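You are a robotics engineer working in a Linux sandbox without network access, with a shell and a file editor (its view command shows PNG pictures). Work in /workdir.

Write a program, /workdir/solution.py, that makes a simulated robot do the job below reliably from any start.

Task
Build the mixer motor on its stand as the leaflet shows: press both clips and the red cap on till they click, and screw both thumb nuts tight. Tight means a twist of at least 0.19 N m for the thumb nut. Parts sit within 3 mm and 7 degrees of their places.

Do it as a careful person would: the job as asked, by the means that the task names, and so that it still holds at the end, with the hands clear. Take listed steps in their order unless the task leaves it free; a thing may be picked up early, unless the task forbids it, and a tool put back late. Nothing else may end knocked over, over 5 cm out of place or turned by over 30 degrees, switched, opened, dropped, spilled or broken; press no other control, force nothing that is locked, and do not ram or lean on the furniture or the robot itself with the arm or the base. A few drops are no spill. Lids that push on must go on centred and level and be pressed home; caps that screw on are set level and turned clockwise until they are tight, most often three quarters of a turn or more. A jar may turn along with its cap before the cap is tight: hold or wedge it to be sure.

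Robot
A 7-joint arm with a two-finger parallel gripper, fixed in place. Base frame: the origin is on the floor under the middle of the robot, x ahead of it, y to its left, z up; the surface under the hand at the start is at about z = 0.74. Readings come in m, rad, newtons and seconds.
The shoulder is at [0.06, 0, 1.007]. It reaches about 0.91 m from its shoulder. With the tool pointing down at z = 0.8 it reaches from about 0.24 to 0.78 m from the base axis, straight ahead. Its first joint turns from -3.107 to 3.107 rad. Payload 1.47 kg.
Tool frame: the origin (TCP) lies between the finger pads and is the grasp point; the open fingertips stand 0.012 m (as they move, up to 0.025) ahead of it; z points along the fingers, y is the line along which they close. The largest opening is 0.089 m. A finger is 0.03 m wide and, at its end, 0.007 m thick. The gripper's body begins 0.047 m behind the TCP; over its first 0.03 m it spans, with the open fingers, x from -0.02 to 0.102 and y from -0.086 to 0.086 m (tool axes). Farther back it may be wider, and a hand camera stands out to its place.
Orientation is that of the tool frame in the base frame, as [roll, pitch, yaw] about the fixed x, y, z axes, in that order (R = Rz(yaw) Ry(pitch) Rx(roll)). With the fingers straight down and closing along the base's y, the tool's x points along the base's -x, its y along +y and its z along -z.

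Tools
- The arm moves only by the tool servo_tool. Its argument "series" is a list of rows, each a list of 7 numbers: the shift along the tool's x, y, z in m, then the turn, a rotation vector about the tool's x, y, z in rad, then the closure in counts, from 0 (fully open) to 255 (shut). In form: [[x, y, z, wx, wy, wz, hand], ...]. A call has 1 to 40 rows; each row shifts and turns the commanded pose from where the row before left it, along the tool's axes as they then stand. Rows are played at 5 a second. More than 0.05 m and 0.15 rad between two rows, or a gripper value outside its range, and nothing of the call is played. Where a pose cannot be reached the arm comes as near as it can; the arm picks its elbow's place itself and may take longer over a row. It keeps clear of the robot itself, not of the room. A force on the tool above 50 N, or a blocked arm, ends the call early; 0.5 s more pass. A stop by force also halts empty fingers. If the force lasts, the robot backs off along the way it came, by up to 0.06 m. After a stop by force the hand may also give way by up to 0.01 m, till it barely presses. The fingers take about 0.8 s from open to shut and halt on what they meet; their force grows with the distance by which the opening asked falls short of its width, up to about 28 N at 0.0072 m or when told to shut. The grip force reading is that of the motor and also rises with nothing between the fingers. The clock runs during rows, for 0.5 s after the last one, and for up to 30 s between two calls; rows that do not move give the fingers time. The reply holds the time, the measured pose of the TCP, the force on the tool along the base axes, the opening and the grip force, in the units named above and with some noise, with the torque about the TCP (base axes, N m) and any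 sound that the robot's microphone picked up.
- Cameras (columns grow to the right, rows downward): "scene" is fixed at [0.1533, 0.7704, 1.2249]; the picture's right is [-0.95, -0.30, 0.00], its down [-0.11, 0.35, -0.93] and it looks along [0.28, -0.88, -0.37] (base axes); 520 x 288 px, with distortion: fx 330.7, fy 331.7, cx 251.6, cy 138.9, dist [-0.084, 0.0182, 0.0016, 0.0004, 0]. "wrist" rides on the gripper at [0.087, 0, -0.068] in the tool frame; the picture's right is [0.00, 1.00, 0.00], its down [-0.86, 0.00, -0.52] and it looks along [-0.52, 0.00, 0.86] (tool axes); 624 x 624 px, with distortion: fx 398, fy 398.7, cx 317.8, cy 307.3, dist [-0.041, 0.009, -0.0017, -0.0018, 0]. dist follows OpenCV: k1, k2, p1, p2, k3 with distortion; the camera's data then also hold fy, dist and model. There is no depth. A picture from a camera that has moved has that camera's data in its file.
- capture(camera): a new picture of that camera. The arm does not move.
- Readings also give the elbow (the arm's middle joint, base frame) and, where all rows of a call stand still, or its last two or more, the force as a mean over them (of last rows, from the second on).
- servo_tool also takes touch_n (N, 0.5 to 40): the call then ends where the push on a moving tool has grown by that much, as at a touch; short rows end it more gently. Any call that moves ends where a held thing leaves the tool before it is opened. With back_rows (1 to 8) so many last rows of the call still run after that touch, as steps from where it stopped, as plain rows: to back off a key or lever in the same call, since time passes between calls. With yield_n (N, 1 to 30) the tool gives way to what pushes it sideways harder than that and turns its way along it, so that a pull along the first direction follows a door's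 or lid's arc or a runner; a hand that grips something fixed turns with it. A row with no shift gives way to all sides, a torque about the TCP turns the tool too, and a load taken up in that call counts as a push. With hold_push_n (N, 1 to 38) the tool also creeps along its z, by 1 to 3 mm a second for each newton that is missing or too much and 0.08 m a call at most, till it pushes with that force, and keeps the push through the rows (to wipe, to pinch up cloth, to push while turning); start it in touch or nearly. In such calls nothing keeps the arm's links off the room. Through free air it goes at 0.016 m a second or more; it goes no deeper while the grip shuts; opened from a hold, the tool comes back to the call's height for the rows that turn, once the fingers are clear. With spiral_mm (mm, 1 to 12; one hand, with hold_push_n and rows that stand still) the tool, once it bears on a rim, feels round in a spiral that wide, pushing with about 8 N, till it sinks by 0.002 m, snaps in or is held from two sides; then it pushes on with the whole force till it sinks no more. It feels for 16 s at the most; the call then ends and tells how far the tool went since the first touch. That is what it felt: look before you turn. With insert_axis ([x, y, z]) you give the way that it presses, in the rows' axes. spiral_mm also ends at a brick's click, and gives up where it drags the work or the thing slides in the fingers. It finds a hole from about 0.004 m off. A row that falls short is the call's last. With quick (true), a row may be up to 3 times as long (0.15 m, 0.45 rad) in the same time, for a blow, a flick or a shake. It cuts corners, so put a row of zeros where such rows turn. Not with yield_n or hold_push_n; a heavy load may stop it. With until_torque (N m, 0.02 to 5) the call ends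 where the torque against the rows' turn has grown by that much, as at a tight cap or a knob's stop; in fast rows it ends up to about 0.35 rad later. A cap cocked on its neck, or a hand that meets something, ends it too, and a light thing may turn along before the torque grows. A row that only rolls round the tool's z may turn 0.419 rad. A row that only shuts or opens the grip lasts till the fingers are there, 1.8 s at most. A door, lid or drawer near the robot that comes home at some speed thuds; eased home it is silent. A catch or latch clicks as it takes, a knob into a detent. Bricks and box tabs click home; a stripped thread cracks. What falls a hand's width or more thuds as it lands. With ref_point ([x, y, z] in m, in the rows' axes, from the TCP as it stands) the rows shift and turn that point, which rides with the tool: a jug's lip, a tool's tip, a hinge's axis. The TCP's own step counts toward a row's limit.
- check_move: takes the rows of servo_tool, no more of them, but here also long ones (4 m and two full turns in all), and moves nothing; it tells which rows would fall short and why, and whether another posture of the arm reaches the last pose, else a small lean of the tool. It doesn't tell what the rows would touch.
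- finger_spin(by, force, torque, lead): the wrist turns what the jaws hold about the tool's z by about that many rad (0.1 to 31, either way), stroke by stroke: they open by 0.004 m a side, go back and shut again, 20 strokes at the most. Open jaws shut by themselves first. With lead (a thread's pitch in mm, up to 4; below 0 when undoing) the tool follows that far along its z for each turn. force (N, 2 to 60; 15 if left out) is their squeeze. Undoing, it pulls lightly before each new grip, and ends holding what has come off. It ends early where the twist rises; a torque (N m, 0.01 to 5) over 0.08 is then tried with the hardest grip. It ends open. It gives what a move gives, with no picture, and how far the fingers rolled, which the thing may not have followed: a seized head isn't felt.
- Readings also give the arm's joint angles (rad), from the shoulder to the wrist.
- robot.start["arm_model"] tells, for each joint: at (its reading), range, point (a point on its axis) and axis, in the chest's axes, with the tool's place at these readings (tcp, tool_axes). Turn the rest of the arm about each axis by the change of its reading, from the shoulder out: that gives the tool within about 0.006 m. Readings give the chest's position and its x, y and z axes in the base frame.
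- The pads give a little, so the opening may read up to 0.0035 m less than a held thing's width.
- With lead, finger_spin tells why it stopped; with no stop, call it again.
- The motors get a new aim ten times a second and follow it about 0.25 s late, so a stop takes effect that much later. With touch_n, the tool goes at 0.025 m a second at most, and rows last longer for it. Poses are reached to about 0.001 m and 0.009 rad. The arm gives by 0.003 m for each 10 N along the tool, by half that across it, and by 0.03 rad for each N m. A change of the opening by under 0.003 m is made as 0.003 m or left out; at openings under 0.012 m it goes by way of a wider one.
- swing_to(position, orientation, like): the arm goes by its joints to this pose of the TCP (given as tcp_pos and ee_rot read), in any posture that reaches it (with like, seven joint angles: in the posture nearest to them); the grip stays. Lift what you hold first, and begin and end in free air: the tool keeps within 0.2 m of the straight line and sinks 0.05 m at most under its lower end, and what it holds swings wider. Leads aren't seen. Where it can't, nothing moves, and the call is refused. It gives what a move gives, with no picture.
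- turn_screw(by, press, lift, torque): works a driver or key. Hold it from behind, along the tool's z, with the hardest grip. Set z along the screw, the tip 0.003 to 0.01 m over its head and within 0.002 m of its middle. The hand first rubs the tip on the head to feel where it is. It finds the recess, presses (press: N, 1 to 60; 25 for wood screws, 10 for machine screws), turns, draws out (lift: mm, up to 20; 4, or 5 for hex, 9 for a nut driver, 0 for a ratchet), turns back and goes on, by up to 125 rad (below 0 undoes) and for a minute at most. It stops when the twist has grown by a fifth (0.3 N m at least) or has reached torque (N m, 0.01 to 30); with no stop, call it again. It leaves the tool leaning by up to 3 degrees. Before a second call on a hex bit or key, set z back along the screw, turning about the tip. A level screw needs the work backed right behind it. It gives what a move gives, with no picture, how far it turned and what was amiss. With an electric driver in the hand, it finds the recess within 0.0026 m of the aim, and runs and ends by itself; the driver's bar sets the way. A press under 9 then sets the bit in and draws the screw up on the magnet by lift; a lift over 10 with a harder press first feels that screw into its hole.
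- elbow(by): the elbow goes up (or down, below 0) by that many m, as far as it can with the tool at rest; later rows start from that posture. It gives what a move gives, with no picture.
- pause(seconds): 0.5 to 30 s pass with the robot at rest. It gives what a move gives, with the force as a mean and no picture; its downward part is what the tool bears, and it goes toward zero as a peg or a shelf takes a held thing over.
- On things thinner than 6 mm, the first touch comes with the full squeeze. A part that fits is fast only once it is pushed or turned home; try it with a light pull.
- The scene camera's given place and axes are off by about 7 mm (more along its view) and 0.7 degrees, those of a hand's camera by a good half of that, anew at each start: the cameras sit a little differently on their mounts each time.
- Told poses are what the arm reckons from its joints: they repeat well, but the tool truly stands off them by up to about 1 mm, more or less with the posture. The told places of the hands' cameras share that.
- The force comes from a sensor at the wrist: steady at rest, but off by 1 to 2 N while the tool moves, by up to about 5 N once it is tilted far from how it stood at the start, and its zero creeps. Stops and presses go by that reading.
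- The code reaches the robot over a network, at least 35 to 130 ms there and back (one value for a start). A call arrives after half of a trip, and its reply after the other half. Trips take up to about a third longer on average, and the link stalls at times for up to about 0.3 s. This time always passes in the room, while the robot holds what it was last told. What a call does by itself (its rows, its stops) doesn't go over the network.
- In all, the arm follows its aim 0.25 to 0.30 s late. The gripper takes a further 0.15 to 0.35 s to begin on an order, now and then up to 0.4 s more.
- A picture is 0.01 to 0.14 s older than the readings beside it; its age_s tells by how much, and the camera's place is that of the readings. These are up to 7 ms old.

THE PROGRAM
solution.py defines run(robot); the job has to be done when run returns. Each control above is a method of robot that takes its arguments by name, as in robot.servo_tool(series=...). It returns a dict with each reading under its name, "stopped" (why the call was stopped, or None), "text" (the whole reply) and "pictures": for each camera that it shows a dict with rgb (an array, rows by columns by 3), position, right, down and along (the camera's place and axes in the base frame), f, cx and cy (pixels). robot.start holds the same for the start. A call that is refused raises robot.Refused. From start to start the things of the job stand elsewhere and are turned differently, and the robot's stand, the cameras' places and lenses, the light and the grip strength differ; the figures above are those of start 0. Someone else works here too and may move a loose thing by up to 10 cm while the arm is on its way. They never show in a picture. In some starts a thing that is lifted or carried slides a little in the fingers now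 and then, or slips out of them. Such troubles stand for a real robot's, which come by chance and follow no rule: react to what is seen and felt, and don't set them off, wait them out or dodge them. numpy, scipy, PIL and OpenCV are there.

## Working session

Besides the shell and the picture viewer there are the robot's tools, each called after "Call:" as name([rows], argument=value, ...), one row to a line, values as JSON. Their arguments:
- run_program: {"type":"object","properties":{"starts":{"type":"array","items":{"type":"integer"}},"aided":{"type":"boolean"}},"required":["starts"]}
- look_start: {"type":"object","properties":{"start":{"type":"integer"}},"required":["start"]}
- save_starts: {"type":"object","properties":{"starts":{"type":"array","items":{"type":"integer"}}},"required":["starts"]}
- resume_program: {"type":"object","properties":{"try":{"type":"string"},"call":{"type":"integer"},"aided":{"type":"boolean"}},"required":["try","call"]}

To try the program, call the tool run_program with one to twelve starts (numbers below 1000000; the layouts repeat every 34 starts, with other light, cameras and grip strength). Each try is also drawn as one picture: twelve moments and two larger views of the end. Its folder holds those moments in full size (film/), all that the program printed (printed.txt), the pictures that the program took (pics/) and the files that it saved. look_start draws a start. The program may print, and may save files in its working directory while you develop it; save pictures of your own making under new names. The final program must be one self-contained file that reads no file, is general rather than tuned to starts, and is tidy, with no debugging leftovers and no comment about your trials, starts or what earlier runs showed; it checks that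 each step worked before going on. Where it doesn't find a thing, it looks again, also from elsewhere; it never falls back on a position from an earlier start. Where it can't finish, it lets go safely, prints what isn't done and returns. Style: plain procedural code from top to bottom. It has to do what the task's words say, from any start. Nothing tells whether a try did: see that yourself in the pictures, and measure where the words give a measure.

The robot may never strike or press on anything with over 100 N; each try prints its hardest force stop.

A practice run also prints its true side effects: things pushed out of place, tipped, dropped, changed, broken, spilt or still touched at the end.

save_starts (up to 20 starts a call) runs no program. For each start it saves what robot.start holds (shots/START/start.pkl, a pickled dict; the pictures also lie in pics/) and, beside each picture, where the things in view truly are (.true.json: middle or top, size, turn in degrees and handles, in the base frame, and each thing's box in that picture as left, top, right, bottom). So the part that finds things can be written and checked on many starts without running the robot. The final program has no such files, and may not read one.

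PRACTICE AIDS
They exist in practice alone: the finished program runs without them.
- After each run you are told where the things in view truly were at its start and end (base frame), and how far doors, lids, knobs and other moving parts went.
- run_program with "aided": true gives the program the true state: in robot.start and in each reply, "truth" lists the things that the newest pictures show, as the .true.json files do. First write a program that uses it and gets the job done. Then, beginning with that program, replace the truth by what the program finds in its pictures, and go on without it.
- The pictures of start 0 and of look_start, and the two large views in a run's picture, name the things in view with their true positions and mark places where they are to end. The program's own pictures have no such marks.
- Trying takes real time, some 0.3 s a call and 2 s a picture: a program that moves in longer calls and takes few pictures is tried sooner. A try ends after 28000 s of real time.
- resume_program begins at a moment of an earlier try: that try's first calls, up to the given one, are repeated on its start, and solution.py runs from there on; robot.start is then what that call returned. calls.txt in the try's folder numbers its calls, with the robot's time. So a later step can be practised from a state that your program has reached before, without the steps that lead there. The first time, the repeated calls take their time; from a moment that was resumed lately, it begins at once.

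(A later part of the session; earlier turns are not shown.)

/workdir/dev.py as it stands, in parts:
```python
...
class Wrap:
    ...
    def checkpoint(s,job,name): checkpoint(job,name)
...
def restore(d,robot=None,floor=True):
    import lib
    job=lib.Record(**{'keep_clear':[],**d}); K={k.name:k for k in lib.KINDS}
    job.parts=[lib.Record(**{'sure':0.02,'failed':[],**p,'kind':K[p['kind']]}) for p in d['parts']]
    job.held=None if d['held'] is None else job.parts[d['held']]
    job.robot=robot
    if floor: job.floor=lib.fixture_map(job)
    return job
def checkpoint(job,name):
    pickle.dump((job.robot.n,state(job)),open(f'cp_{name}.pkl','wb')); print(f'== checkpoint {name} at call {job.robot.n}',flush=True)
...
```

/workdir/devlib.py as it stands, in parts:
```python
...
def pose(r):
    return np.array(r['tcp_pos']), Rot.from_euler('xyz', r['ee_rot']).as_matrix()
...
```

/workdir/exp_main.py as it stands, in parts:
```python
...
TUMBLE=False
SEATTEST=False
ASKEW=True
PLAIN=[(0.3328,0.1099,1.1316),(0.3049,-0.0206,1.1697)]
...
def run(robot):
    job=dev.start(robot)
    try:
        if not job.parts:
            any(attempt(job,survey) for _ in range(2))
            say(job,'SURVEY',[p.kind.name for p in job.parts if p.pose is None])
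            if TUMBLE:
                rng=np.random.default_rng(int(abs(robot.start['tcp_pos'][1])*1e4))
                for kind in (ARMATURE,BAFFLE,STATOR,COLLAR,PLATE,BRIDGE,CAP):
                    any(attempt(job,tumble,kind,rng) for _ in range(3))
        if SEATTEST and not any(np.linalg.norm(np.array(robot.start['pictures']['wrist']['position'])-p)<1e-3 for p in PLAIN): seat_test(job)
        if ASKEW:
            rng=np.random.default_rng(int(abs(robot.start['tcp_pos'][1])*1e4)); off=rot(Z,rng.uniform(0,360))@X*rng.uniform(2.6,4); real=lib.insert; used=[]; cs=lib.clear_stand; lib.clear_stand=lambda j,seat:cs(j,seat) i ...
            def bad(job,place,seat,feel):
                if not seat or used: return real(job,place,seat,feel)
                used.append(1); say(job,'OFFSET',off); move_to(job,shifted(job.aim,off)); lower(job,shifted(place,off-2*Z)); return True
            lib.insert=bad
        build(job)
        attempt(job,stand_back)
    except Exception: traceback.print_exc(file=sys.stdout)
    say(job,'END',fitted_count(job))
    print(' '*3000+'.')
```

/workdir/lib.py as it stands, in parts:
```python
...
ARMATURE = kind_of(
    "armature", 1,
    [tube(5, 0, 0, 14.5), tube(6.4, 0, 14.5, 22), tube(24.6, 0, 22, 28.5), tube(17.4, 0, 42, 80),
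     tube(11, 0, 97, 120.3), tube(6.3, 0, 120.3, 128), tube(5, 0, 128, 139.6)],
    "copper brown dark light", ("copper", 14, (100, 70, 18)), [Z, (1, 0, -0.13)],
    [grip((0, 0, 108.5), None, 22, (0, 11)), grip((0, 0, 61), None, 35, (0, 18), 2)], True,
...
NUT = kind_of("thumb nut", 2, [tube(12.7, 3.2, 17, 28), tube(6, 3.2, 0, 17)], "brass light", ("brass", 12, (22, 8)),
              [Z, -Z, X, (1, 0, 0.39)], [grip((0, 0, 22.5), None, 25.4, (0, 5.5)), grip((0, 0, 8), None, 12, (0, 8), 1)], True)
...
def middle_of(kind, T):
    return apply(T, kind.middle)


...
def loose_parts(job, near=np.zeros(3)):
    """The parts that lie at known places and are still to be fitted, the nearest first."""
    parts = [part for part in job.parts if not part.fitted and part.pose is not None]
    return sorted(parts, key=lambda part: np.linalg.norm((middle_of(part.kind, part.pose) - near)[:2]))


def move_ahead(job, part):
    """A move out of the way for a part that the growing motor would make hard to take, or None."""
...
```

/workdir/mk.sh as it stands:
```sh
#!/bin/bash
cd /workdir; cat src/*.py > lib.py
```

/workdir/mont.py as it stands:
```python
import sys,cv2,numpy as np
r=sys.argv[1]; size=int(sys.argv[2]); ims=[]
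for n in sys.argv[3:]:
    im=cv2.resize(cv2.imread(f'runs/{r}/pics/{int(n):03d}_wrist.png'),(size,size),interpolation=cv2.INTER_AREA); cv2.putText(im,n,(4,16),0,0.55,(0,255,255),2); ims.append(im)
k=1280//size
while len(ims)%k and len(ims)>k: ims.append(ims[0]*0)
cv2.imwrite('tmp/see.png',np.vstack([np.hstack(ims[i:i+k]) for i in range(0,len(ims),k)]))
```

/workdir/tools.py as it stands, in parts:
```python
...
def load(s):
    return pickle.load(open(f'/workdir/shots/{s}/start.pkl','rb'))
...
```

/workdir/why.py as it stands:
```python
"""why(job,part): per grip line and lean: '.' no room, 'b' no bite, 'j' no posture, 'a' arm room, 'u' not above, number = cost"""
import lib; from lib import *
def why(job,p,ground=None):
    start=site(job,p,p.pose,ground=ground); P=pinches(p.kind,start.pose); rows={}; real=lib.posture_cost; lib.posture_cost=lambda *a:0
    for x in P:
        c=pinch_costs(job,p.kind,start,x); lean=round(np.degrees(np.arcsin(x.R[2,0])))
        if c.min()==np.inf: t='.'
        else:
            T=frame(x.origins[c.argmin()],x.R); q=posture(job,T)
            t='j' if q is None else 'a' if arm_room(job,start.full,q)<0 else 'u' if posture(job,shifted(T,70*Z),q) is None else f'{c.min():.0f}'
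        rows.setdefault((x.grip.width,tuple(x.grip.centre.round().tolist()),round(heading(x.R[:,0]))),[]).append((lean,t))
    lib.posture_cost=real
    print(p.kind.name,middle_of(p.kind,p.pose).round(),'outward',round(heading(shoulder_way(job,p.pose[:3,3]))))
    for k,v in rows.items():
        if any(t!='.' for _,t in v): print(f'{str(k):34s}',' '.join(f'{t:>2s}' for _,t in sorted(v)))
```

```bash
cd /workdir && cat src/30_vision.py | head -60; sed -n 1,140p src/40_arm.py
```

```text
# ---------------------------------------------------------------- cameras and edge fitting

def make_view(picture):
    """A picture with its told camera pose and a copy prepared for finding edges."""
    axes = np.array([picture["right"], picture["down"], picture["along"]], float).T
    rgb = np.ascontiguousarray(picture["rgb"][..., :3], np.uint8)
    told = frame(np.array(picture["position"]) * 1000, Rotation.from_matrix(axes).as_matrix())
    return Record(rgb=rgb, told=told, pose=told, dist=np.array(picture.get("dist", [0] * 5), float),
                  focal=np.array([picture["f"], picture.get("fy", picture["f"])], float),
                  centre=np.array([picture["cx"], picture["cy"]], float),
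                  tone=cv2.GaussianBlur(np.sqrt(rgb.astype(np.float32) + 12) * 20, (0, 0), 0.7),
                  blockers=[], colours=None, fields={})


def project(view, points):
    C = (np.asarray(points, float) - view.pose[:3, 3]) @ view.pose[:3, :3]
    depth = np.maximum(C[..., 2], 1)
    x, y = np.clip(C[..., 0] / depth, -2, 2), np.clip(C[..., 1] / depth, -2, 2)
    k1, k2, p1, p2, k3 = view.dist
    r = x * x + y * y
    grow = 1 + r * (k1 + r * (k2 + r * k3))
    bent = [x * grow + 2 * p1 * x * y + p2 * (r + 2 * x * x), y * grow + p1 * (r + 2 * y * y) + 2 * p2 * x * y]
    return np.stack(bent, -1) * view.focal + view.centre


def in_picture(view, pixels, border=4):
    return np.all((pixels > border) & (pixels < np.array(view.rgb.shape[1::-1]) - 1 - border), -1)


def sample(image, pixels):
    flat = np.asarray(pixels, np.float32).reshape(-1, 2)
    padded = np.resize(flat, (-(-len(flat) // 1000) or 1, 1000, 2))
    values = cv2.remap(image, padded, None, cv2.INTER_LINEAR, borderMode=cv2.BORDER_REPLICATE)
    return values.reshape((-1,) + image.shape[2:])[:len(flat)].reshape(pixels.shape[:-1] + image.shape[2:])


def unblocked(view, points):
    """Tells which points are in the picture and not behind the fingers or another known thing."""
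    free = in_picture(view, project(view, points))
    for solids, T in view.blockers:
        back = inverse(T)
        free &= ~hidden(solids, apply(back, points), apply(back, view.pose[:3, 3]))
    return free


def seen_edges(model, T, view):
    """The model's edge points that the view shows, in the model's axes, with the edges' directions."""
    eye = apply(inverse(T), view.pose[:3, 3])
    sides = flanks(model.edged, eye, model.step)
    P, W = np.vstack([model.points, sides]), np.vstack([model.ways, np.tile(Z, (len(sides), 1))])
    keep = ~hidden(model.solids, P, eye) & (np.linalg.norm(np.cross(W, unit(eye - P)), axis=1) > 0.2)
    P, W = P[keep], W[keep]
    keep = unblocked(view, apply(T, P))
    return P[keep], W[keep]


def edge_pixels(view, T, P, W):
    pixels = project(view, apply(T, P))
    along = unit(project(view, apply(T, P + 0.2 * W)) - pixels)
    return pixels, along[:, ::-1] * [1, -1]
# ---------------------------------------------------------------- the arm's kinematics

def forward(job, joints):
    """The tool's pose on the bench, the Jacobian, and a point and the direction of each joint's axis."""
    arm, T = job.arm, job.from_base @ job.arm.chest
    points, axes = np.zeros((7, 3)), np.zeros((7, 3))
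    for i in range(7):
        points[i], axes[i] = T[:3, :3] @ arm.points[i] + T[:3, 3], T[:3, :3] @ arm.axes[i]
        R = cv2.Rodrigues(arm.axes[i] * (joints[i] - arm.at[i]))[0]
        T = T @ frame(arm.points[i] - R @ arm.points[i], R)
    T = T @ arm.tool
    return T, np.vstack([np.cross(axes, T[:3, 3] - points).T, 250 * axes.T]), points, axes


def posture(job, T, near=None):
    """Joint angles with the elbow up that put the tool at T, or None if it is out of comfortable reach.

    With near, they are those that the arm comes to from that posture. The elbow swings aside to spare the last joint.
    """
    based = inverse(job.from_base) @ T
    out = based[:3, 3] - 245 * based[:3, 2] - job.arm.chest[:3, 3] - job.arm.points[1]
    if np.linalg.norm(out) > 735:
        return None
    upright = turn_onto(based[:3, 2], -Z) @ based[:3, :3]
    roll = (heading(out) - heading(upright[:, 0]) + 180) % 360 - 180
    joints = np.array([np.radians(heading(out)), 0.3, 0, 1.9, 0, 0.9, np.radians(roll)] if near is None else near)
    low, high = job.arm.limits.T + [[0.12], [-0.12]]
    low[3], high[3] = 0.5, 2.9
    for _ in range(30):
        now, J, _, _ = forward(job, joints)
        error = np.r_[T[:3, 3] - now[:3, 3], 250 * cv2.Rodrigues(T[:3, :3] @ now[:3, :3].T)[0][:, 0]]
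        if np.linalg.norm(error) < 0.5:
            if near is None and abs(joints[6]) > 2.8:
                return posture(job, T, joints + np.sign(joints[6]) * np.array([0.7, 0, -0.8, 0, 0.6, 0, -0.4]))
            return joints if abs(joints[6]) < max(2.95, 0 if near is None else abs(near[6]) + 0.03) else None
        J[:, 2] = 0
        step = np.linalg.solve(J.T @ J + 100 * np.eye(7), J.T @ error)
        joints = joints + step * min(1, 0.5 / np.abs(step).max())
        if near is None and abs(joints[4]) > 1.75:
            joints[4:] = joints[4] - np.sign(joints[4]) * np.pi, -joints[5], joints[6] + np.pi
        joints[:6] = np.clip(joints, low, high)[:6]
        joints[6] = (joints[6] + np.pi) % (2 * np.pi) - np.pi if near is None else joints[6]
    return None


def shoulder_place(job):
    return apply(job.from_base @ job.arm.chest, job.arm.points[1])


def shoulder_way(job, point):
    """The level direction from the shoulder to a point."""
    return unit((point - shoulder_place(job)) * (1, 1, 0))


def forearm_points(job, joints):
    """Middles of the balls, FOREARM in radius, that enclose the wrist and the forearm."""
    T, _, points, axes = forward(job, joints)
    wrist, flange = points[5], apply(T, (0, 0, -215))
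    return np.array([flange, (flange + wrist) / 2, wrist + 25 * axes[5], wrist - 25 * axes[5]]
                    + [wrist - length * axes[4] for length in (50, 100, 170, 250)])


# ---------------------------------------------------------------- the map of what stands on the bench

MAP_LOW, MAP_SIZE = np.array([-700.0, -420.0]), (1400, 760)
FOREARM = 56


@functools.lru_cache(None)
def outer_points(solids, step):
    return skin_points(solids, step)


@functools.lru_cache(None)
def hand_points(opening):
    """Points on the fingers, and on the rest of the hand."""
    pads = skin_points(fingers(opening), 2.5)
    return pads.astype(np.float32), np.vstack([skin_points(linkage(opening), 5), outer_points(tuple(BODY), 6)]).astype(np.float32)


def add_to_map(heights, solids, T):
    P = apply(T, outer_points(tuple(solids), 1.0))
    at = np.rint(P[:, :2] - MAP_LOW).astype(int).clip(0, np.array(MAP_SIZE) - 1)
    np.maximum.at(heights, (at[:, 0], at[:, 1]), P[:, 2].astype(np.float32))


def fixture_map(job):
    """Heights, in cells of 1 mm, of the stand, the board, the leaflet, the wall and the next benches."""
    heights = np.zeros(MAP_SIZE, np.float32)
    face = [box(-210, 210, -5, 300, -1, 0), box(-210, 210, 299, 300, -65, 0)]
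    for solids, T in ((STAND.solids, np.eye(4)), (BOARD.solids, job.board), (face, job.leaflet)):
        add_to_map(heights, solids, T)
    heights = cv2.morphologyEx(heights, cv2.MORPH_CLOSE, np.ones((3, 3)))
    x, y = MAP_LOW[0] + np.arange(MAP_SIZE[0]), MAP_LOW[1] + np.arange(MAP_SIZE[1])
    heights[np.ix_(np.abs(x) > MAT_HIGH[0] + 70, y > MAT_LOW[1])] = 90
    heights[np.ix_(np.abs(x) > MAT_HIGH[0] + 70, y > 90)] = 280
    heights[:, y > MAT_HIGH[1]] = 2000
    return heights


def widened(heights, by):
    """The map with everything grown sideways."""
    if by > 12:
        coarse = widened(cv2.dilate(heights, np.ones((5, 5)))[2::5, 2::5], round(by / 5))
        return np.repeat(np.repeat(coarse, 5, 0), 5, 1)
    return cv2.dilate(heights, cv2.getStructuringElement(cv2.MORPH_ELLIPSE, (2 * by + 1, 2 * by + 1)))


def obstacles(job, without=(), extra=(), over=None):
    """A map of everything but the given parts, or another map with more on it.

    Called with a margin, the result gives the heights grown sideways by that.
    """
    heights = (over(0) if over else job.floor).copy()
    loose = [p for p in job.parts if not over and p.pose is not None and not any(p is q for q in without)]
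    for solids, T in [(p.kind.model.solids, p.pose) for p in loose] + list(extra):
        add_to_map(heights, solids, T)
    return functools.lru_cache(None)(functools.partial(widened, heights))


def height_over(heights, points):
    """The least height of the points over the map (along the last axis but one)."""
    i = (points[..., 0] - (MAP_LOW[0] - 0.5)).astype(np.int32).clip(0, MAP_SIZE[0] - 1)
    j = (points[..., 1] - (MAP_LOW[1] - 0.5)).astype(np.int32).clip(0, MAP_SIZE[1] - 1)
    return (points[..., 2] - heights[i, j]).min(-1)


def arm_room(job, ground, joints):
    return height_over(ground(FOREARM), forearm_points(job, joints)) - FOREARM


# ---------------------------------------------------------------- moving

CARRYING_STRIDE = 28
TURNING_SPOTS = [(0, -125)] + [(k * x, y) for k in SIDES for x, y in ((120, -90), (170, -30), (240, -70), (310, -10))]


def say(job, *words):  #dev
    print(f"[{getattr(job.robot, 'n', 0)} {job.time:.0f}s]", *[np.round(w, 2) if isinstance(w, (float, np.ndarray)) else w for w in words], flush=True)  #dev
```

```bash
cd /workdir && python mont.py 040_start1049 420 5 7 9 15 17 23
```

```text
[ WARN:0@0.013] global loadsave.cpp:275 findDecoder imread_('runs/040_start1049/pics/005_wrist.png'): can't open/read file: check file path/integrity
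Traceback (most recent call last):
  File "/workdir/mont.py", line 4, in <module>
    im=cv2.resize(cv2.imread(f'runs/{r}/pics/{int(n):03d}_wrist.png'),(size,size),interpolation=cv2.INTER_AREA); cv2.putText(im,n,(4,16),0,0.55,(0,255,255),2); ims.append(im)
cv2.error: OpenCV(4.12.0) /io/opencv/modules/imgproc/src/resize.cpp:4208: error: (-215:Assertion failed) !ssize.empty() in function 'resize'
```

View /workdir/tmp/see.png

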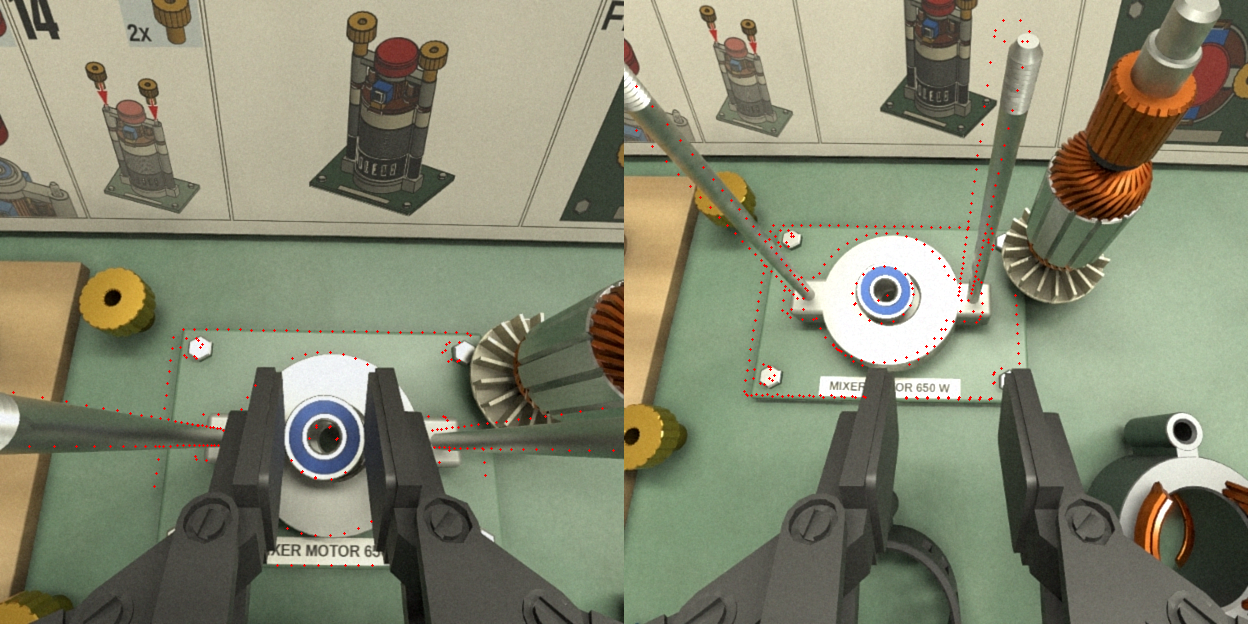

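```bash
cd /workdir && ls runs/040_start1049/pics | grep png | head -24 | tr '\n' ' '; sed -n 140,400p src/40_arm.py
```

```text
000_scene.png 000_wrist.png 003_wrist.png 006_wrist.png 008_wrist.png 011_wrist.png 014_wrist.png 016_wrist.png 019_wrist.png 021_wrist.png 023_wrist.png 026_wrist.png 028_wrist.png 034_wrist.png 036_wrist.png 045_wrist.png 048_wrist.png 054_wrist.png 061_wrist.png 067_wrist.png 069_wrist.png 078_wrist.png 082_wrist.png 089_wrist.png 

def give_up(why):
    """Breaks off the present attempt."""
    raise RuntimeError(why)


def note(job, reply):
    job.reply = reply
    if "tcp_pos" in reply:
        R = Rotation.from_euler("xyz", reply["ee_rot"]).as_matrix()
        job.tool = job.from_base @ frame(np.array(reply["tcp_pos"]) * 1000, R)
        job.opening = reply["grip_width"] * 1000
        job.time = reply["time_s"]  #dev
        job.joints = np.array(reply["joint angles"])
        job.clicked |= any(word in str(reply.get("heard")) for word in ("snap", "click"))
        if job.held and (abs(job.opening - job.width) > 2.5 or "left the tool" in str(reply["stopped"])):
            job.aim = job.tool
            give_up(f"the {job.held.kind.name} has slipped")
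    return reply


def counts_for(opening):
    return int(np.clip(round(255 - opening * 2.85), 0, 255))


def rows_to(job, start, goal, stride):
    turn = rotvec(start[:3, :3].T @ goal[:3, :3])
    shift = goal[:3, 3] - start[:3, 3]
    n = int(max(np.linalg.norm(shift) / stride, np.linalg.norm(turn) / 0.14)) + 1
    return [[*((start[:3, :3] @ cv2.Rodrigues(turn * i / n)[0]).T @ shift / n / 1000).tolist(),
             *(turn / n).tolist(), job.closure] for i in range(n)]


def glide(job, *goals, stride=45.0, settle=0, **options):
    """Moves the tool through the goals on straight lines. Tells whether it got there without a stop."""
    stride = min(stride, CARRYING_STRIDE) if job.held else stride
    rows = [row for start, goal in zip((job.aim,) + goals, goals) for row in rows_to(job, start, goal, stride)]
    rows += [[0.0] * 6 + [job.closure]] * settle
    for first in range(0, len(rows), 40):
        if note(job, job.robot.servo_tool(series=rows[first:first + 40], **options))["stopped"]:
            line = unit(goals[-1][:3, 3] - job.aim[:3, 3])
            on_line = shifted(job.aim, line * (line @ (job.tool[:3, 3] - job.aim[:3, 3])))
            near = np.linalg.norm(on_line[:3, 3] - job.tool[:3, 3]) < 2 and angle_of(inverse(on_line) @ job.tool) < 1
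            job.aim = on_line if near else job.tool
            return False
    job.aim = goals[-1]
    return True


def set_fingers(job, opening):
    job.closure = counts_for(opening)
    note(job, job.robot.servo_tool(series=[[0.0] * 6 + [job.closure]]))


def bumped(job):
    """Breaks off after a stop that was not expected, and notes where to look."""
    job.lost_at.append(job.tool[:3, 3] * (1, 1, 0))
    give_up(f"a move was stopped: {job.reply['stopped']}")


def astray(job, by):
    return np.linalg.norm(job.tool[:3, 3] - job.aim[:3, 3]) > by or angle_of(inverse(job.aim) @ job.tool) > 1.5


def swing(job, T, joints):
    based = inverse(job.from_base) @ T
    try:
        reply = job.robot.swing_to(position=(based[:3, 3] / 1000).tolist(), like=joints.tolist(),
                                   orientation=Rotation.from_matrix(based[:3, :3]).as_euler("xyz").tolist())
    except job.robot.Refused:
        way = np.linspace(job.joints, joints, 3 + int(np.abs(joints - job.joints).max() * 5))[1:-1]
        return move_to(job, *[forward(job, q)[0] for q in way], T)
    job.aim = job.tool if note(job, reply)["stopped"] else T
    if reply["stopped"]:
        bumped(job)


def load_points(job):
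    """Points on the hand and on what it holds, in the tool's axes."""
    points = [p[::3] for opening in (job.opening, (255 - job.closure) / 2.85) for p in hand_points(round(opening))]
    if job.held:
        points.append(apply(job.in_hand, outer_points(tuple(job.held.kind.model.solids), 4)))
    return np.vstack(points)


def line_room(heights, points, start, end):
    """The least height of the points over the map as the tool goes straight from one pose to another near it."""
    return height_over(heights, np.linspace(apply(start, points), apply(end, points), 18)).min()


def raised(job, T, joints, z, ground, points):
    """T lifted to the height z, and drawn toward the shoulder as far as it takes to stay in reach."""
    inward = -shoulder_way(job, T[:3, 3])
    for pull in (0, 10, 20, 35, 55, 80, 120, -20, -50):
        high = shifted(T, max(z - T[2, 3], 0) * Z + pull * inward)
        there = posture(job, high, joints)
        if there is not None and (not pull or line_room(ground(3), points, T, high) > 2):
            return high, there
    return None, None


def move_to(job, *goals, **options):
    """Glides through free air."""
    if not glide(job, *goals, **options):
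        bumped(job)
    if astray(job, 1.2):
        glide(job, job.aim, settle=1)
    if astray(job, 1.7):
        say(job, "resync", job.tool[:3, 3] - job.aim[:3, 3], angle_of(inverse(job.aim) @ job.tool))  #dev
        job.aim = job.tool


def clear_height(job, T, points, within=np.inf):
    """The height from which on the tool, turned as at T, passes over any loose part that was last seen so near."""
    near = [p for p in job.parts if p.pose is None or np.linalg.norm((p.pose - T)[:2, 3]) < within]
    return max([p.kind.top for p in near if not p.fitted and p is not job.held] + [40]) + 15 - (points @ T[2, :3]).min()


def descend(job, goal, points):
    """Goes straight to a pose, gently for as far as a part that someone has moved might be in the way."""
    share = (job.aim[2, 3] + 5 - clear_height(job, goal, points)) / max(job.aim[2, 3] - goal[2, 3], 1)
    if share >= 1:
        return move_to(job, goal)
    if share > 0.2:
        move_to(job, shifted(job.aim, share * (goal[:3, 3] - job.aim[:3, 3])))
    move_to(job, goal, touch_n=8)


def swing_ends(job, goal, last, ground, points):
    """Poses over the tool and over the goal, as low as may be, between which the arm can swing with room to spare, or None."""
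    over = [clear_height(job, T, points) for T in (job.aim, goal)]
    spares = [(45, 55)] * int(np.abs(last - job.joints)[4:6].max() > 0.7) + [(22, 25), (10, 12)]
    for least, (beside, below), z in itertools.product((over, (0, 0)), spares, range(0, 480, 20)):
        high, joints = raised(job, goal, last, max(z, least[1]), ground, points)
        start, first = raised(job, job.aim, job.joints, max(z, least[0]), ground, points)
        if start is None and job.aim[2, 3] > z:
            start, first = job.aim, job.joints
        if high is not None and start is not None:
            way = np.linspace(first, joints, 6 + int(np.abs(joints - first).max() * 14))
            if all(height_over(ground(beside), apply(forward(job, q)[0], points)) > below and arm_room(job, ground, q) > 5
                   for q in way):
                return start, high, joints


def brought(job, T, place):
    """The pose T moved to a place, and turned as the arm turns on its way there."""
    return frame(place, rot(Z, heading(shoulder_way(job, place)) - heading(shoulder_way(job, T[:3, 3]))) @ T[:3, :3])


def least_height(job, T, margin, ground, points):
    """How high the tool has to be, where T is, to pass over all that is below it."""
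    return max(T[2, 3] - height_over(ground(margin), apply(T, points)) + min(margin, 14), clear_height(job, T, points, 230) - 10)


def kept_at(job, joints, place):
    """A posture with the same wrist joints that has the TCP at a place."""
    joints, free = joints.copy(), [0, 1, 3]
    for _ in range(5):
        T, J, _, _ = forward(job, joints)
        J = J[:3, free]
        joints[free] += np.linalg.solve(J.T @ J + 1000 * np.eye(3), J.T @ (place - T[:3, 3]))
    return joints


def turning(job, spot, ends, ground, points):
    """Poses, as low as may be, by which the hand comes round at a spot from one end's posture to the other's."""
    place = np.r_[spot, 60.0]
    for _ in range(4):
        first, last = (posture(job, brought(job, T, place), near) for T, near in ends)
        if first is None or last is None:
            break
        way = [kept_at(job, q, place) for q in np.linspace(first, last, 2 + int(np.abs(last - first).max() * 8))]
        poses = [forward(job, q)[0] for q in way]
        short = max(least_height(job, T, 20, ground, points) - T[2, 3] for T in poses)
        if short < 3:
            return poses if all(0.5 < q[3] < 2.9 and arm_room(job, ground, q) > 5 for q in way) else []
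        place[2] += short
    return []


def skimming(job, start, end, ground, points):
    """Poses from over one pose to another that keep just over all below them, at first with a narrow margin."""
    count = 1 + int(np.linalg.norm((end - start)[:2, 3]) / 24)
    poses = [brought(job, start, place) for place in np.linspace(start[:3, 3], end[:3, 3], 3 * count + 1)]
    margins = itertools.chain((4, 4, 6, 6, 10, 10, 10), itertools.repeat(20))
    heights = np.array([least_height(job, T, margin, ground, points) for T, margin in zip(poses, margins)])
    heights[[0, -1]] = np.maximum(heights[[0, -1]], (start[2, 3], end[2, 3]))
    return [shifted(poses[i], (heights[max(i - 3, 0):i + 4].max() - poses[i][2, 3]) * Z) for i in range(0, len(poses), 3)]


def can_follow(job, joints, way, ground):
    """Tells whether the arm gets along a way from a posture without a flip of the wrist, and with room to spare."""
    for T in way[1:]:
        before, joints = joints, posture(job, T, joints)
        if joints is None or np.abs(joints - before)[4:].max() > 0.8 or arm_room(job, ground, joints) < 5:
            return False
    return True


def low_way(job, goal, last, ground, points):
    """The lowest way to carry a part: straight to a free spot, round by the joints, and straight to over the goal."""
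    ways = []
    for spot in [job.aim[:2, 3], goal[:2, 3]] + TURNING_SPOTS:
        turn = turning(job, spot, ((job.aim, job.joints), (goal, last)), ground, points)
        if turn:
            ways.append((skimming(job, job.aim, turn[0], ground, points), turn, skimming(job, goal, turn[-1], ground, points)))
    for out, turn, back in sorted(ways, key=lambda legs: sum(T[2, 3] ** 2 for leg in legs for T in leg)):
        if can_follow(job, job.joints, out, ground) and can_follow(job, last, back, ground):
            return out + turn + back[::-1]


def lift_elbow(job):
    """Brings the elbow up if it has swung far aside."""
    if abs(job.joints[2]) > 1:
        note(job, job.robot.elbow(by=0.2))


def short_way(job, goal, below, ground, points):
    """The corners of a straight or stepped way to a pose nearby, or None."""
    if angle_of(inverse(job.aim) @ goal) < 9 and np.linalg.norm(goal[:3, 3] - job.aim[:3, 3]) < 170:
        start, high = (shifted(T, (max(job.aim[2, 3], goal[2, 3]) - T[2, 3]) * Z) for T in (job.aim, goal))
        if all(posture(job, T, job.joints) is not None for T in (start, high, goal, below)):
            if line_room(ground(10), points, job.aim, goal) > 10:
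                return []
            if line_room(ground(6), points, start, high) > 6:
                return [start, high]


def try_travel(job, goal, below):
    """Brings the tool to a pose in free air, in a posture from which it can go on to the pose below.

    With a part it keeps low over the bench; else it goes up, across by the joints, and down. Tells whether there was a way.
    """
    ground, points = obstacles(job, [job.held]), load_points(job)
    way, last = short_way(job, goal, below, ground, points), posture(job, goal, posture(job, below))
    if way is None and last is not None and job.held:
        way = low_way(job, goal, last, ground, points)
        say(job, "carry", [round(T[2, 3]) for T in way[::2]] if way else None)  #dev
    if way is None:
        ends = last is not None and swing_ends(job, goal, last, ground, points)
        if not ends:
            say(job, "NOWAY", last is not None, job.joints, goal[:3, 3])  #dev
            lift_elbow(job)
            ends = last is not None and swing_ends(job, goal, last, ground, points)
        if not ends:
            return False
        start, high, joints = ends
        if np.linalg.norm(start[:3, 3] - job.aim[:3, 3]) > 0.1:
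            move_to(job, start)
        swing(job, high, joints)
    elif way:
        move_to(job, *way)
    if way is not None or np.linalg.norm(goal[:3, 3] - high[:3, 3]) > 0.1:
        descend(job, goal, points)
    return True


def travel(job, goal, below):
    if not try_travel(job, goal, below):
        give_up("there is no free way for the arm")
```

```bash
cd /workdir && sed -i 's/^ASKEW=True/ASKEW=False\nSURVEYONLY=True/' exp_main.py && python - <<'E'
s=open('exp_main.py').read()
s=s.replace("            if TUMBLE:","            if SURVEYONLY: job.robot.checkpoint(job,0); print(' '*3000+'.'); return\n            if TUMBLE:")
open('exp_main.py','w').write(s)
E
./mk.sh && cp exp_main.py solution.py
```

```text
(no output)
```

Call:
run_program(starts=[1049,301], aided=true)

```text
start 1049: the program ran to its end; ended at 35 s after 23 calls; force stops 0; side effects: none; picture: runs/041_start1049/film.png
truly, at the start (base frame, m): motor bearing middle [0.173, 0.447, 0.744], turned 165.0 degrees; motor bearing middle [0.408, 0.165, 0.744], turned -17.0 degrees; mixer armature middle [0.27, 0.457, 0.819], turned 151.0 degrees; air baffle middle [0.581, -0.009, 0.755], turned -167.0 degrees; wound stator middle [0.616, 0.133, 0.767], turned -137.0 degrees; insulating collar middle [0.67, 0.053, 0.749], turned 135.0 degrees; brush plate middle [0.465, 0.097, 0.746], turned 160.0 degrees; motor brush middle [0.508, 0.484, 0.748], turned -5.0 degrees; copper choke middle [0.229, 0.247, 0.749], turned 46.0 degrees; motor brush middle [0.345, 0.125, 0.748], turned 8.0 degrees; bearing bridge middle [0.816, -0.029, 0.757], turned 139.0 degrees; brush clip middle [0.419, 0.369, 0.755], turned -174.0 degrees; thumb nut middle [0.598, 0.238, 0.758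], turned -118.0 degrees; brush clip middle [0.129, 0.39, 0.746], turned 83.0 degrees; thumb nut middle [0.168, 0.354, 0.763], turned -78.0 degrees; bearing cap middle [0.366, 0.281, 0.756], turned 118.0 degrees
truly, at the end (base frame, m): motor bearing middle [0.173, 0.447, 0.744], turned 165.0 degrees; motor bearing middle [0.408, 0.165, 0.744], turned -17.0 degrees; mixer armature middle [0.27, 0.457, 0.819], turned 151.0 degrees; air baffle middle [0.581, -0.009, 0.755], turned -167.0 degrees; wound stator middle [0.616, 0.133, 0.767], turned -137.0 degrees; insulating collar middle [0.67, 0.053, 0.749], turned 135.0 degrees; brush plate middle [0.465, 0.097, 0.746], turned 160.0 degrees; motor brush middle [0.508, 0.484, 0.748], turned -5.0 degrees; copper choke middle [0.229, 0.247, 0.749], turned 46.0 degrees; motor brush middle [0.345, 0.125, 0.748], turned 8.0 degrees; copper choke middle [0.218, 0.3, 0.758], turned 43.0 degrees; bearing bridge middle [0.816, -0.029, 0.757], turned 139.0 degrees; brush clip middle [0.419, 0.369, 0.755], turned -174.0 degrees; thumb nut middle [0.598, 0.238, 0.758], turned -118.0 degrees; brush clip middle [0.129, 0.39, 0.746], turned 83.0 degrees; thumb nut middle [0.168, 0.354, 0.763], turned -78.0 degrees
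                                                                                                                                                                                                                                                                                                                                                                                                                                                                                                                                                                                                                                                                                                                                                                                                                                                                                                                                                                                                                                                                                                                                                                                                                                                                                                                                                                                                                                                                                                                                                                                                                                                                                                                                                                                                                                                                                                                                                                                                                                                                                                                                                                                                                                                                                                                                                                                                                                                                                                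                                                                                                  .

start 301: the program ran to its end; ended at 31 s after 23 calls; force stops 0; side effects: none; picture: runs/041_start301/film.png
truly, at the start (base frame, m): motor bearing middle [0.173, 0.447, 0.744], turned 165.0 degrees; motor bearing middle [0.408, 0.165, 0.744], turned -17.0 degrees; mixer armature middle [0.27, 0.457, 0.819], turned 151.0 degrees; air baffle middle [0.581, -0.009, 0.755], turned -167.0 degrees; wound stator middle [0.616, 0.133, 0.767], turned -137.0 degrees; insulating collar middle [0.67, 0.053, 0.749], turned 135.0 degrees; brush plate middle [0.465, 0.097, 0.746], turned 160.0 degrees; motor brush middle [0.508, 0.484, 0.748], turned -5.0 degrees; copper choke middle [0.229, 0.247, 0.749], turned 46.0 degrees; motor brush middle [0.345, 0.125, 0.748], turned 8.0 degrees; copper choke middle [0.218, 0.3, 0.758], turned 43.0 degrees; bearing bridge middle [0.816, -0.029, 0.757], turned 139.0 degrees; brush clip middle [0.419, 0.369, 0.755], turned -174.0 degrees; thumb nut middle [0.598, 0.238, 0.758], turned -118.0 degrees; brush clip middle [0.129, 0.39, 0.746], turned 83.0 degrees; thumb nut middle [0.168, 0.354, 0.763], turned -78.0 degrees
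truly, at the end (base frame, m): motor bearing middle [0.173, 0.447, 0.744], turned 165.0 degrees; motor bearing middle [0.408, 0.165, 0.744], turned -17.0 degrees; mixer armature middle [0.27, 0.457, 0.819], turned 151.0 degrees; air baffle middle [0.581, -0.009, 0.755], turned -167.0 degrees; wound stator middle [0.616, 0.133, 0.767], turned -137.0 degrees; insulating collar middle [0.67, 0.053, 0.749], turned 135.0 degrees; brush plate middle [0.465, 0.097, 0.746], turned 160.0 degrees; motor brush middle [0.508, 0.484, 0.748], turned -5.0 degrees; copper choke middle [0.229, 0.247, 0.749], turned 46.0 degrees; motor brush middle [0.345, 0.125, 0.748], turned 8.0 degrees; copper choke middle [0.218, 0.3, 0.758], turned 43.0 degrees; bearing bridge middle [0.816, -0.029, 0.757], turned 139.0 degrees; brush clip middle [0.419, 0.369, 0.755], turned -174.0 degrees; thumb nut middle [0.598, 0.238, 0.758], turned -118.0 degrees; brush clip middle [0.129, 0.39, 0.746], turned 83.0 degrees; thumb nut middle [0.168, 0.354, 0.763], turned -78.0 degrees
                                                                                                                                                                                                                                                                                                                                                                                                                                                                                                                                                                                                                                                                                                                                                                                                                                                                                                                                                                                                                                                                                                                                                                                                                                                                                                                                                                                       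                                                                                                                                                                                                                                                                                                                                                                                                                                                                                                                                                                                                                                                                                                                                                                                                                                                                                                                                                                                                                                                                                                                                                                                                           .
```

```bash
cd /workdir && cat runs/041_start1049/printed.txt runs/041_start301/printed.txt | cut -c1-200 | grep -v '^ *\.$'; cat > t80.py <<'E'
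import sys,pickle,dev,lib,time
from lib import *
from why import why
np.set_printoptions(suppress=True,precision=2,linewidth=200)
for r in sys.argv[1:]:
    n,d=pickle.load(open(f'runs/{r}/cp_0.pkl','rb')); job=dev.restore(d)
    for p in loose_parts(job):
        if np.linalg.norm(middle_of(p.kind,p.pose)[:2])<170:
            t=time.time(); m=p.kind is not ARMATURE and move_ahead(job,p)
            print(r,p.kind.name,middle_of(p.kind,p.pose),p.pose[:3,2],m and (m.cost,m.taking),round(time.time()-t,1))
            if p.kind is NUT: why(job,p); print(job.leaflet[:3,3])
E
OMP_NUM_THREADS=1 python t80.py 041_start1049 041_start301
```

```text
[23 34s] find red cap [0.82] [[-165.0, -48.0, 15.0]]
[23 34s] find brush plate [0.73] [[36.0, -108.0, 7.0]]
[23 34s] find armature [0.57] [[-357.0, 9.0, 79.0]]
[23 34s] find air baffle [0.78] [[192.0, -100.0, 16.0]]
[23 34s] find stator [0.71] [[117.0, 25.0, 27.0]]
[23 34s] find collar [0.76] [[211.0, 6.0, 9.0]]
[23 34s] find bridge [0.72] [[372.0, 51.0, 17.0]]
[23 34s] find thumb nut [0.73 0.8 ] [[29.0, 86.0, 20.0], [-357.0, -136.0, 23.0]]
[23 34s] find bearing [0.42 0.84 0.74] [[-187.0, 51.0, 23.0], [-54.0, -100.0, 4.0], [-419.0, -67.0, 4.0]]
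[23 34s] find clip [0.78 0.66] [[-190.0, 52.0, 16.0], [-410.0, -138.0, 7.0]]
[23 34s] find brush [0.77 0.7 ] [[-69.0, -173.0, 8.0], [-208.0, 195.0, 8.0]]
[23 34s] find choke [0.72 0.75] [[-238.0, -168.0, 10.0], [-283.0, -139.0, 18.0]]
[23 34s] SURVEY []
== checkpoint 0 at call 23
                                                                                                                                                                                                        
[23 30s] find red cap [0.81] [[-165.0, -48.0, 15.0]]
[23 30s] find brush plate [0.71] [[36.0, -108.0, 6.0]]
[23 30s] find armature [0.58] [[-357.0, 9.0, 79.0]]
[23 30s] find air baffle [0.76] [[192.0, -100.0, 16.0]]
[23 30s] find stator [0.72] [[117.0, 25.0, 27.0]]
[23 30s] find collar [0.77] [[211.0, 6.0, 9.0]]
[23 30s] find bridge [0.68] [[372.0, 51.0, 17.0]]
[23 30s] find thumb nut [0.72 0.8 ] [[29.0, 86.0, 20.0], [-357.0, -136.0, 23.0]]
[23 30s] find bearing [0.42 0.84 0.37 0.74] [[-187.0, 51.0, 22.0], [-54.0, -100.0, 4.0], [-420.0, -67.0, 4.0]]
[23 30s] find clip [0.79 0.71] [[-190.0, 52.0, 16.0], [-410.0, -138.0, 6.0]]
[23 30s] find brush [0.75 0.69] [[-69.0, -173.0, 8.0], [-208.0, 196.0, 8.0]]
[23 30s] find choke [0.69 0.71] [[-238.0, -168.0, 9.0], [-283.0, -139.0, 18.0]]
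[23 30s] SURVEY []
== checkpoint 0 at call 23
                                                                                                                                                                                                        
041_start1049 thumb nut [29.1  86.26 19.71] [ 0.    0.5  -0.87] (np.float64(18.787895128987014), np.float64(16.940928292188566)) 11.1
thumb nut [29. 86. 20.] outward 69
(26.6, (-9.0, 0.0, 5.0), -105)      .  .  .  .  .  2  3  5  .  .  .  .  .  .  .  .  .
(27.3, (-9.0, 0.0, 5.0), -120)      .  .  .  .  .  .  .  7  .  .  .  .  .  .  .  .  .
(27.3, (-9.0, -0.0, 5.0), -60)      .  .  .  .  .  6  6  8  .  .  .  .  .  .  .  .  .
(27.6, (-10.0, 0.0, 5.0), -45)      .  .  .  . 15 15 15  .  .  .  .  .  .  .  .  .  .
(27.6, (-10.0, 0.0, 5.0), 135)      .  .  .  .  .  .  . 13 13  . 12  .  .  .  .  .  .
[33.2  99.97  6.41]
041_start1049 bearing [-54.01 -99.87   4.42] [-0. -0.  1.] None 3.0
041_start1049 brush plate [  35.67 -107.81    6.64] [-0. -0.  1.] None 0.2
041_start1049 stator [116.75  24.54  27.14] [ 0. -0.  1.] None 0.2
041_start301 thumb nut [28.84 86.34 19.85] [ 0.    0.5  -0.87] (np.float64(18.762417556897606), np.float64(16.921102363265188)) 10.3
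thumb nut [29. 86. 20.] outward 69
(26.6, (-9.0, 0.0, 5.0), -105)      .  .  .  .  .  2  3  5  .  .  .  .  .  .  .  .  .
(27.3, (-9.0, 0.0, 5.0), -120)      .  .  .  .  .  .  .  7  .  .  .  .  .  .  .  .  .
(27.3, (-9.0, -0.0, 5.0), -60)      .  .  .  .  .  6  6  7  .  .  .  .  .  .  .  .  .
(27.6, (-10.0, 0.0, 5.0), 45)       .  .  .  .  .  .  . 11  .  .  .  .  .  .  .  .  .
(27.6, (-10.0, 0.0, 5.0), -45)      .  .  .  .  . 15 15  .  .  .  .  .  .  .  .  .  .
(27.6, (-10.0, 0.0, 5.0), 135)      .  .  .  .  .  .  . 13  .  .  .  .  .  .  .  .  .
[33.79 99.94  6.39]
041_start301 bearing [-54.06 -99.88   4.48] [-0. -0.  1.] None 3.3
041_start301 brush plate [  35.68 -107.88    6.46] [ 0. -0.  1.] None 0.2
041_start301 stator [116.8   24.6   27.36] [0. 0. 1.] None 0.2
```

```bash
cd /workdir && OMP_NUM_THREADS=1 python t80.py 034_start267 030_start165; sed -n 14,24p runs/034_start267/printed.txt | cut -c1-200; diff tmp/src_030/60_plan.py src/60_plan.py
```

```text
034_start267 thumb nut [28.84 86.22 20.  ] [ 0.02  0.49 -0.87] (np.float64(6.937165245031661), np.float64(5.053680445060331)) 10.2
thumb nut [29. 86. 20.] outward 69
(25.4, (0.0, 0.0, 22.0), -106)      5
(12, (0.0, 0.0, 8.0), -106)         3
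(26.6, (-9.0, 0.0, 5.0), -107)      .  .  .  .  .  2  2  5  .  .  .  .  .  .  .  .  .
(27.3, (-9.0, 0.0, 5.0), -122)      .  .  .  .  .  .  .  7  .  .  .  .  .  .  .  .  .
(27.3, (-9.0, 0.0, 5.0), 58)        .  .  .  .  .  .  . 10  .  .  .  .  .  .  .  .  .
(27.3, (-9.0, -0.0, 5.0), -62)      .  .  .  .  .  6  5  7  .  .  .  .  .  .  .  .  .
(27.6, (-10.0, -0.0, 5.0), 43)      .  .  .  .  .  .  . 11  .  .  .  .  .  .  .  .  .
(27.6, (-10.0, -0.0, 5.0), -47)     .  .  .  .  . 12 11  .  .  .  .  .  .  .  .  .  .
(27.6, (-10.0, -0.0, 5.0), 133)     .  .  .  .  .  .  . 11  .  .  .  .  .  .  .  .  .
[33.06 99.94  6.22]
034_start267 bearing [-53.94 -99.82   4.79] [-0. -0.  1.] None 3.3
034_start267 brush plate [  35.74 -107.73    6.79] [-0. -0.  1.] None 0.2
034_start267 stator [116.79  24.66  27.14] [ 0. -0.  1.] None 0.2
030_start165 thumb nut [29.07 86.6  19.47] [ 0.    0.48 -0.88] (np.float64(8.074358834127887), np.float64(6.264393072040335)) 10.3
thumb nut [29. 87. 19.] outward 69
(12, (0.0, 0.0, 8.0), -105)         4
(26.6, (-9.0, 0.0, 4.0), -106)      .  .  .  . 15  2  3  5  .  .  .  .  .  .  .  .  .
(26.6, (-9.0, 0.0, 4.0), 74)        .  .  .  .  .  .  .  . 13  .  .  .  .  .  .  .  .
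(27.3, (-9.0, 0.0, 5.0), -121)      .  .  .  .  .  .  .  7  .  .  .  .  .  .  .  .  .
(27.3, (-9.0, -0.0, 5.0), -61)      .  .  .  .  .  6  6  7  .  .  .  .  .  .  .  .  .
(27.6, (-10.0, 0.0, 5.0), 44)       .  .  .  .  .  .  . 11  .  .  .  .  .  .  .  .  .
(27.6, (-10.0, 0.0, 5.0), -46)      .  .  .  .  . 15 15  .  .  .  .  .  .  .  .  .  .
(27.6, (-10.0, 0.0, 5.0), 134)      .  .  .  .  .  .  . 15  .  .  .  .  .  .  .  .  .
[ 33.28 100.15   6.19]
030_start165 brush plate [  35.57 -107.84    6.92] [-0. -0.  1.] None 0.2
030_start165 bearing [-54.08 -99.9    4.81] [0. 0. 1.] None 3.1
030_start165 stator [116.75  24.69  27.33] [0. 0. 1.] None 0.2
== checkpoint 0 at call 23
[23 32s] PLAN thumb nut 6.94 w 12 lean 12 19 lift 0.0 [306. -72.  28.]
[29 72s] refit 0.68 [1.13 0.9 ] [29.47 86.2  19.06] 150.65 T[0.8,0.4,-0.8] tilt150
[32 77s] refit 0.69 [2.35 1.49] [29.43 87.09 17.9 ] 149.06 T[0.8,-0.5,0.3] tilt150
[35 81s] grip 12.7 12 24.1 [ 0.2 -0.2  0.4] [-0.19 -0.11 -0.36]
[36 82s] carry [101, 119, 120, 111, 109, 102, 102, 102, 102, 102, 102, 100]
[39 91s] hold 0.5 0.0 [-0.08 -0.07 -0.52] [0.16 0.01] T[0.9,0.4,0.7] tilt177
[41 94s] set 0.68 True [0.8  0.63] [306.79 -71.35  28.68]
[43 96s] PLAN bearing 19.18 w 26 lean 50 50 lift 5.68 seat
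[49 132s] refit 0.8 [1.17 0.  ] [-54.28 -98.99   4.03] 0.0 T[1.7,-0.4,0.2]
[51 136s] refit 0.74 [0.5 0. ] [-53.84 -99.37   4.6 ] 0.0 T[1.3,0.,-0.4]
34,35c34,35
< def lean_of(R):
<     return between(R[:3, 2], -Z)
---
> def lean_of(R):  #dev
>     return between(R[:3, 2], -Z)  #dev
54c54,55
<     return room, np.array([least(opened[::2], where.bare(2)), least(opened[::2], where.bare(4)), least(rest[::2], where.bare(8)) - 8])
---
>     ample = [least(opened[::2], where.bare(2)), least(opened[::2], where.bare(4)), least(rest[::2], where.bare(8)) - 8]
>     return room, np.array(ample)
147a149
>     fall_cost = 5 / (goal.fall + 2) + BOUNCE_COST * (kind is BEARING)
158c160,161
<             if leans[i] > (1 if screwed else 66) or abs(turned[i, 2, 1]) > 0.3 or plain[i] + 1 > limit or pinch.grip.rough and not level[i]:
---
>             awkward = leans[i] > (1 if screwed else 66) or abs(turned[i, 2, 1]) > 0.3 or pinch.grip.rough and not level[i]
>             if awkward or plain[i] + 1 > limit:
164c167
<             costs = plain[i] + pinch.costs + lift * (5 / (goal.fall + 2) + BOUNCE_COST * (kind is BEARING)) + MARGIN_COSTS @ (ample + lift < 0)
---
>             costs = plain[i] + pinch.costs + lift * fall_cost + MARGIN_COSTS @ (ample + lift < 0)
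207c210,211
<     for R, steady in sorted(rests, key=lambda rest: round(tilt_of(kind, frame(R=rest[0]))))[kind is ARMATURE:1 if upright_only else None]:
---
>     rests.sort(key=lambda rest: round(tilt_of(kind, frame(R=rest[0]))))
>     for R, steady in rests[kind is ARMATURE:1 if upright_only else None]:
```

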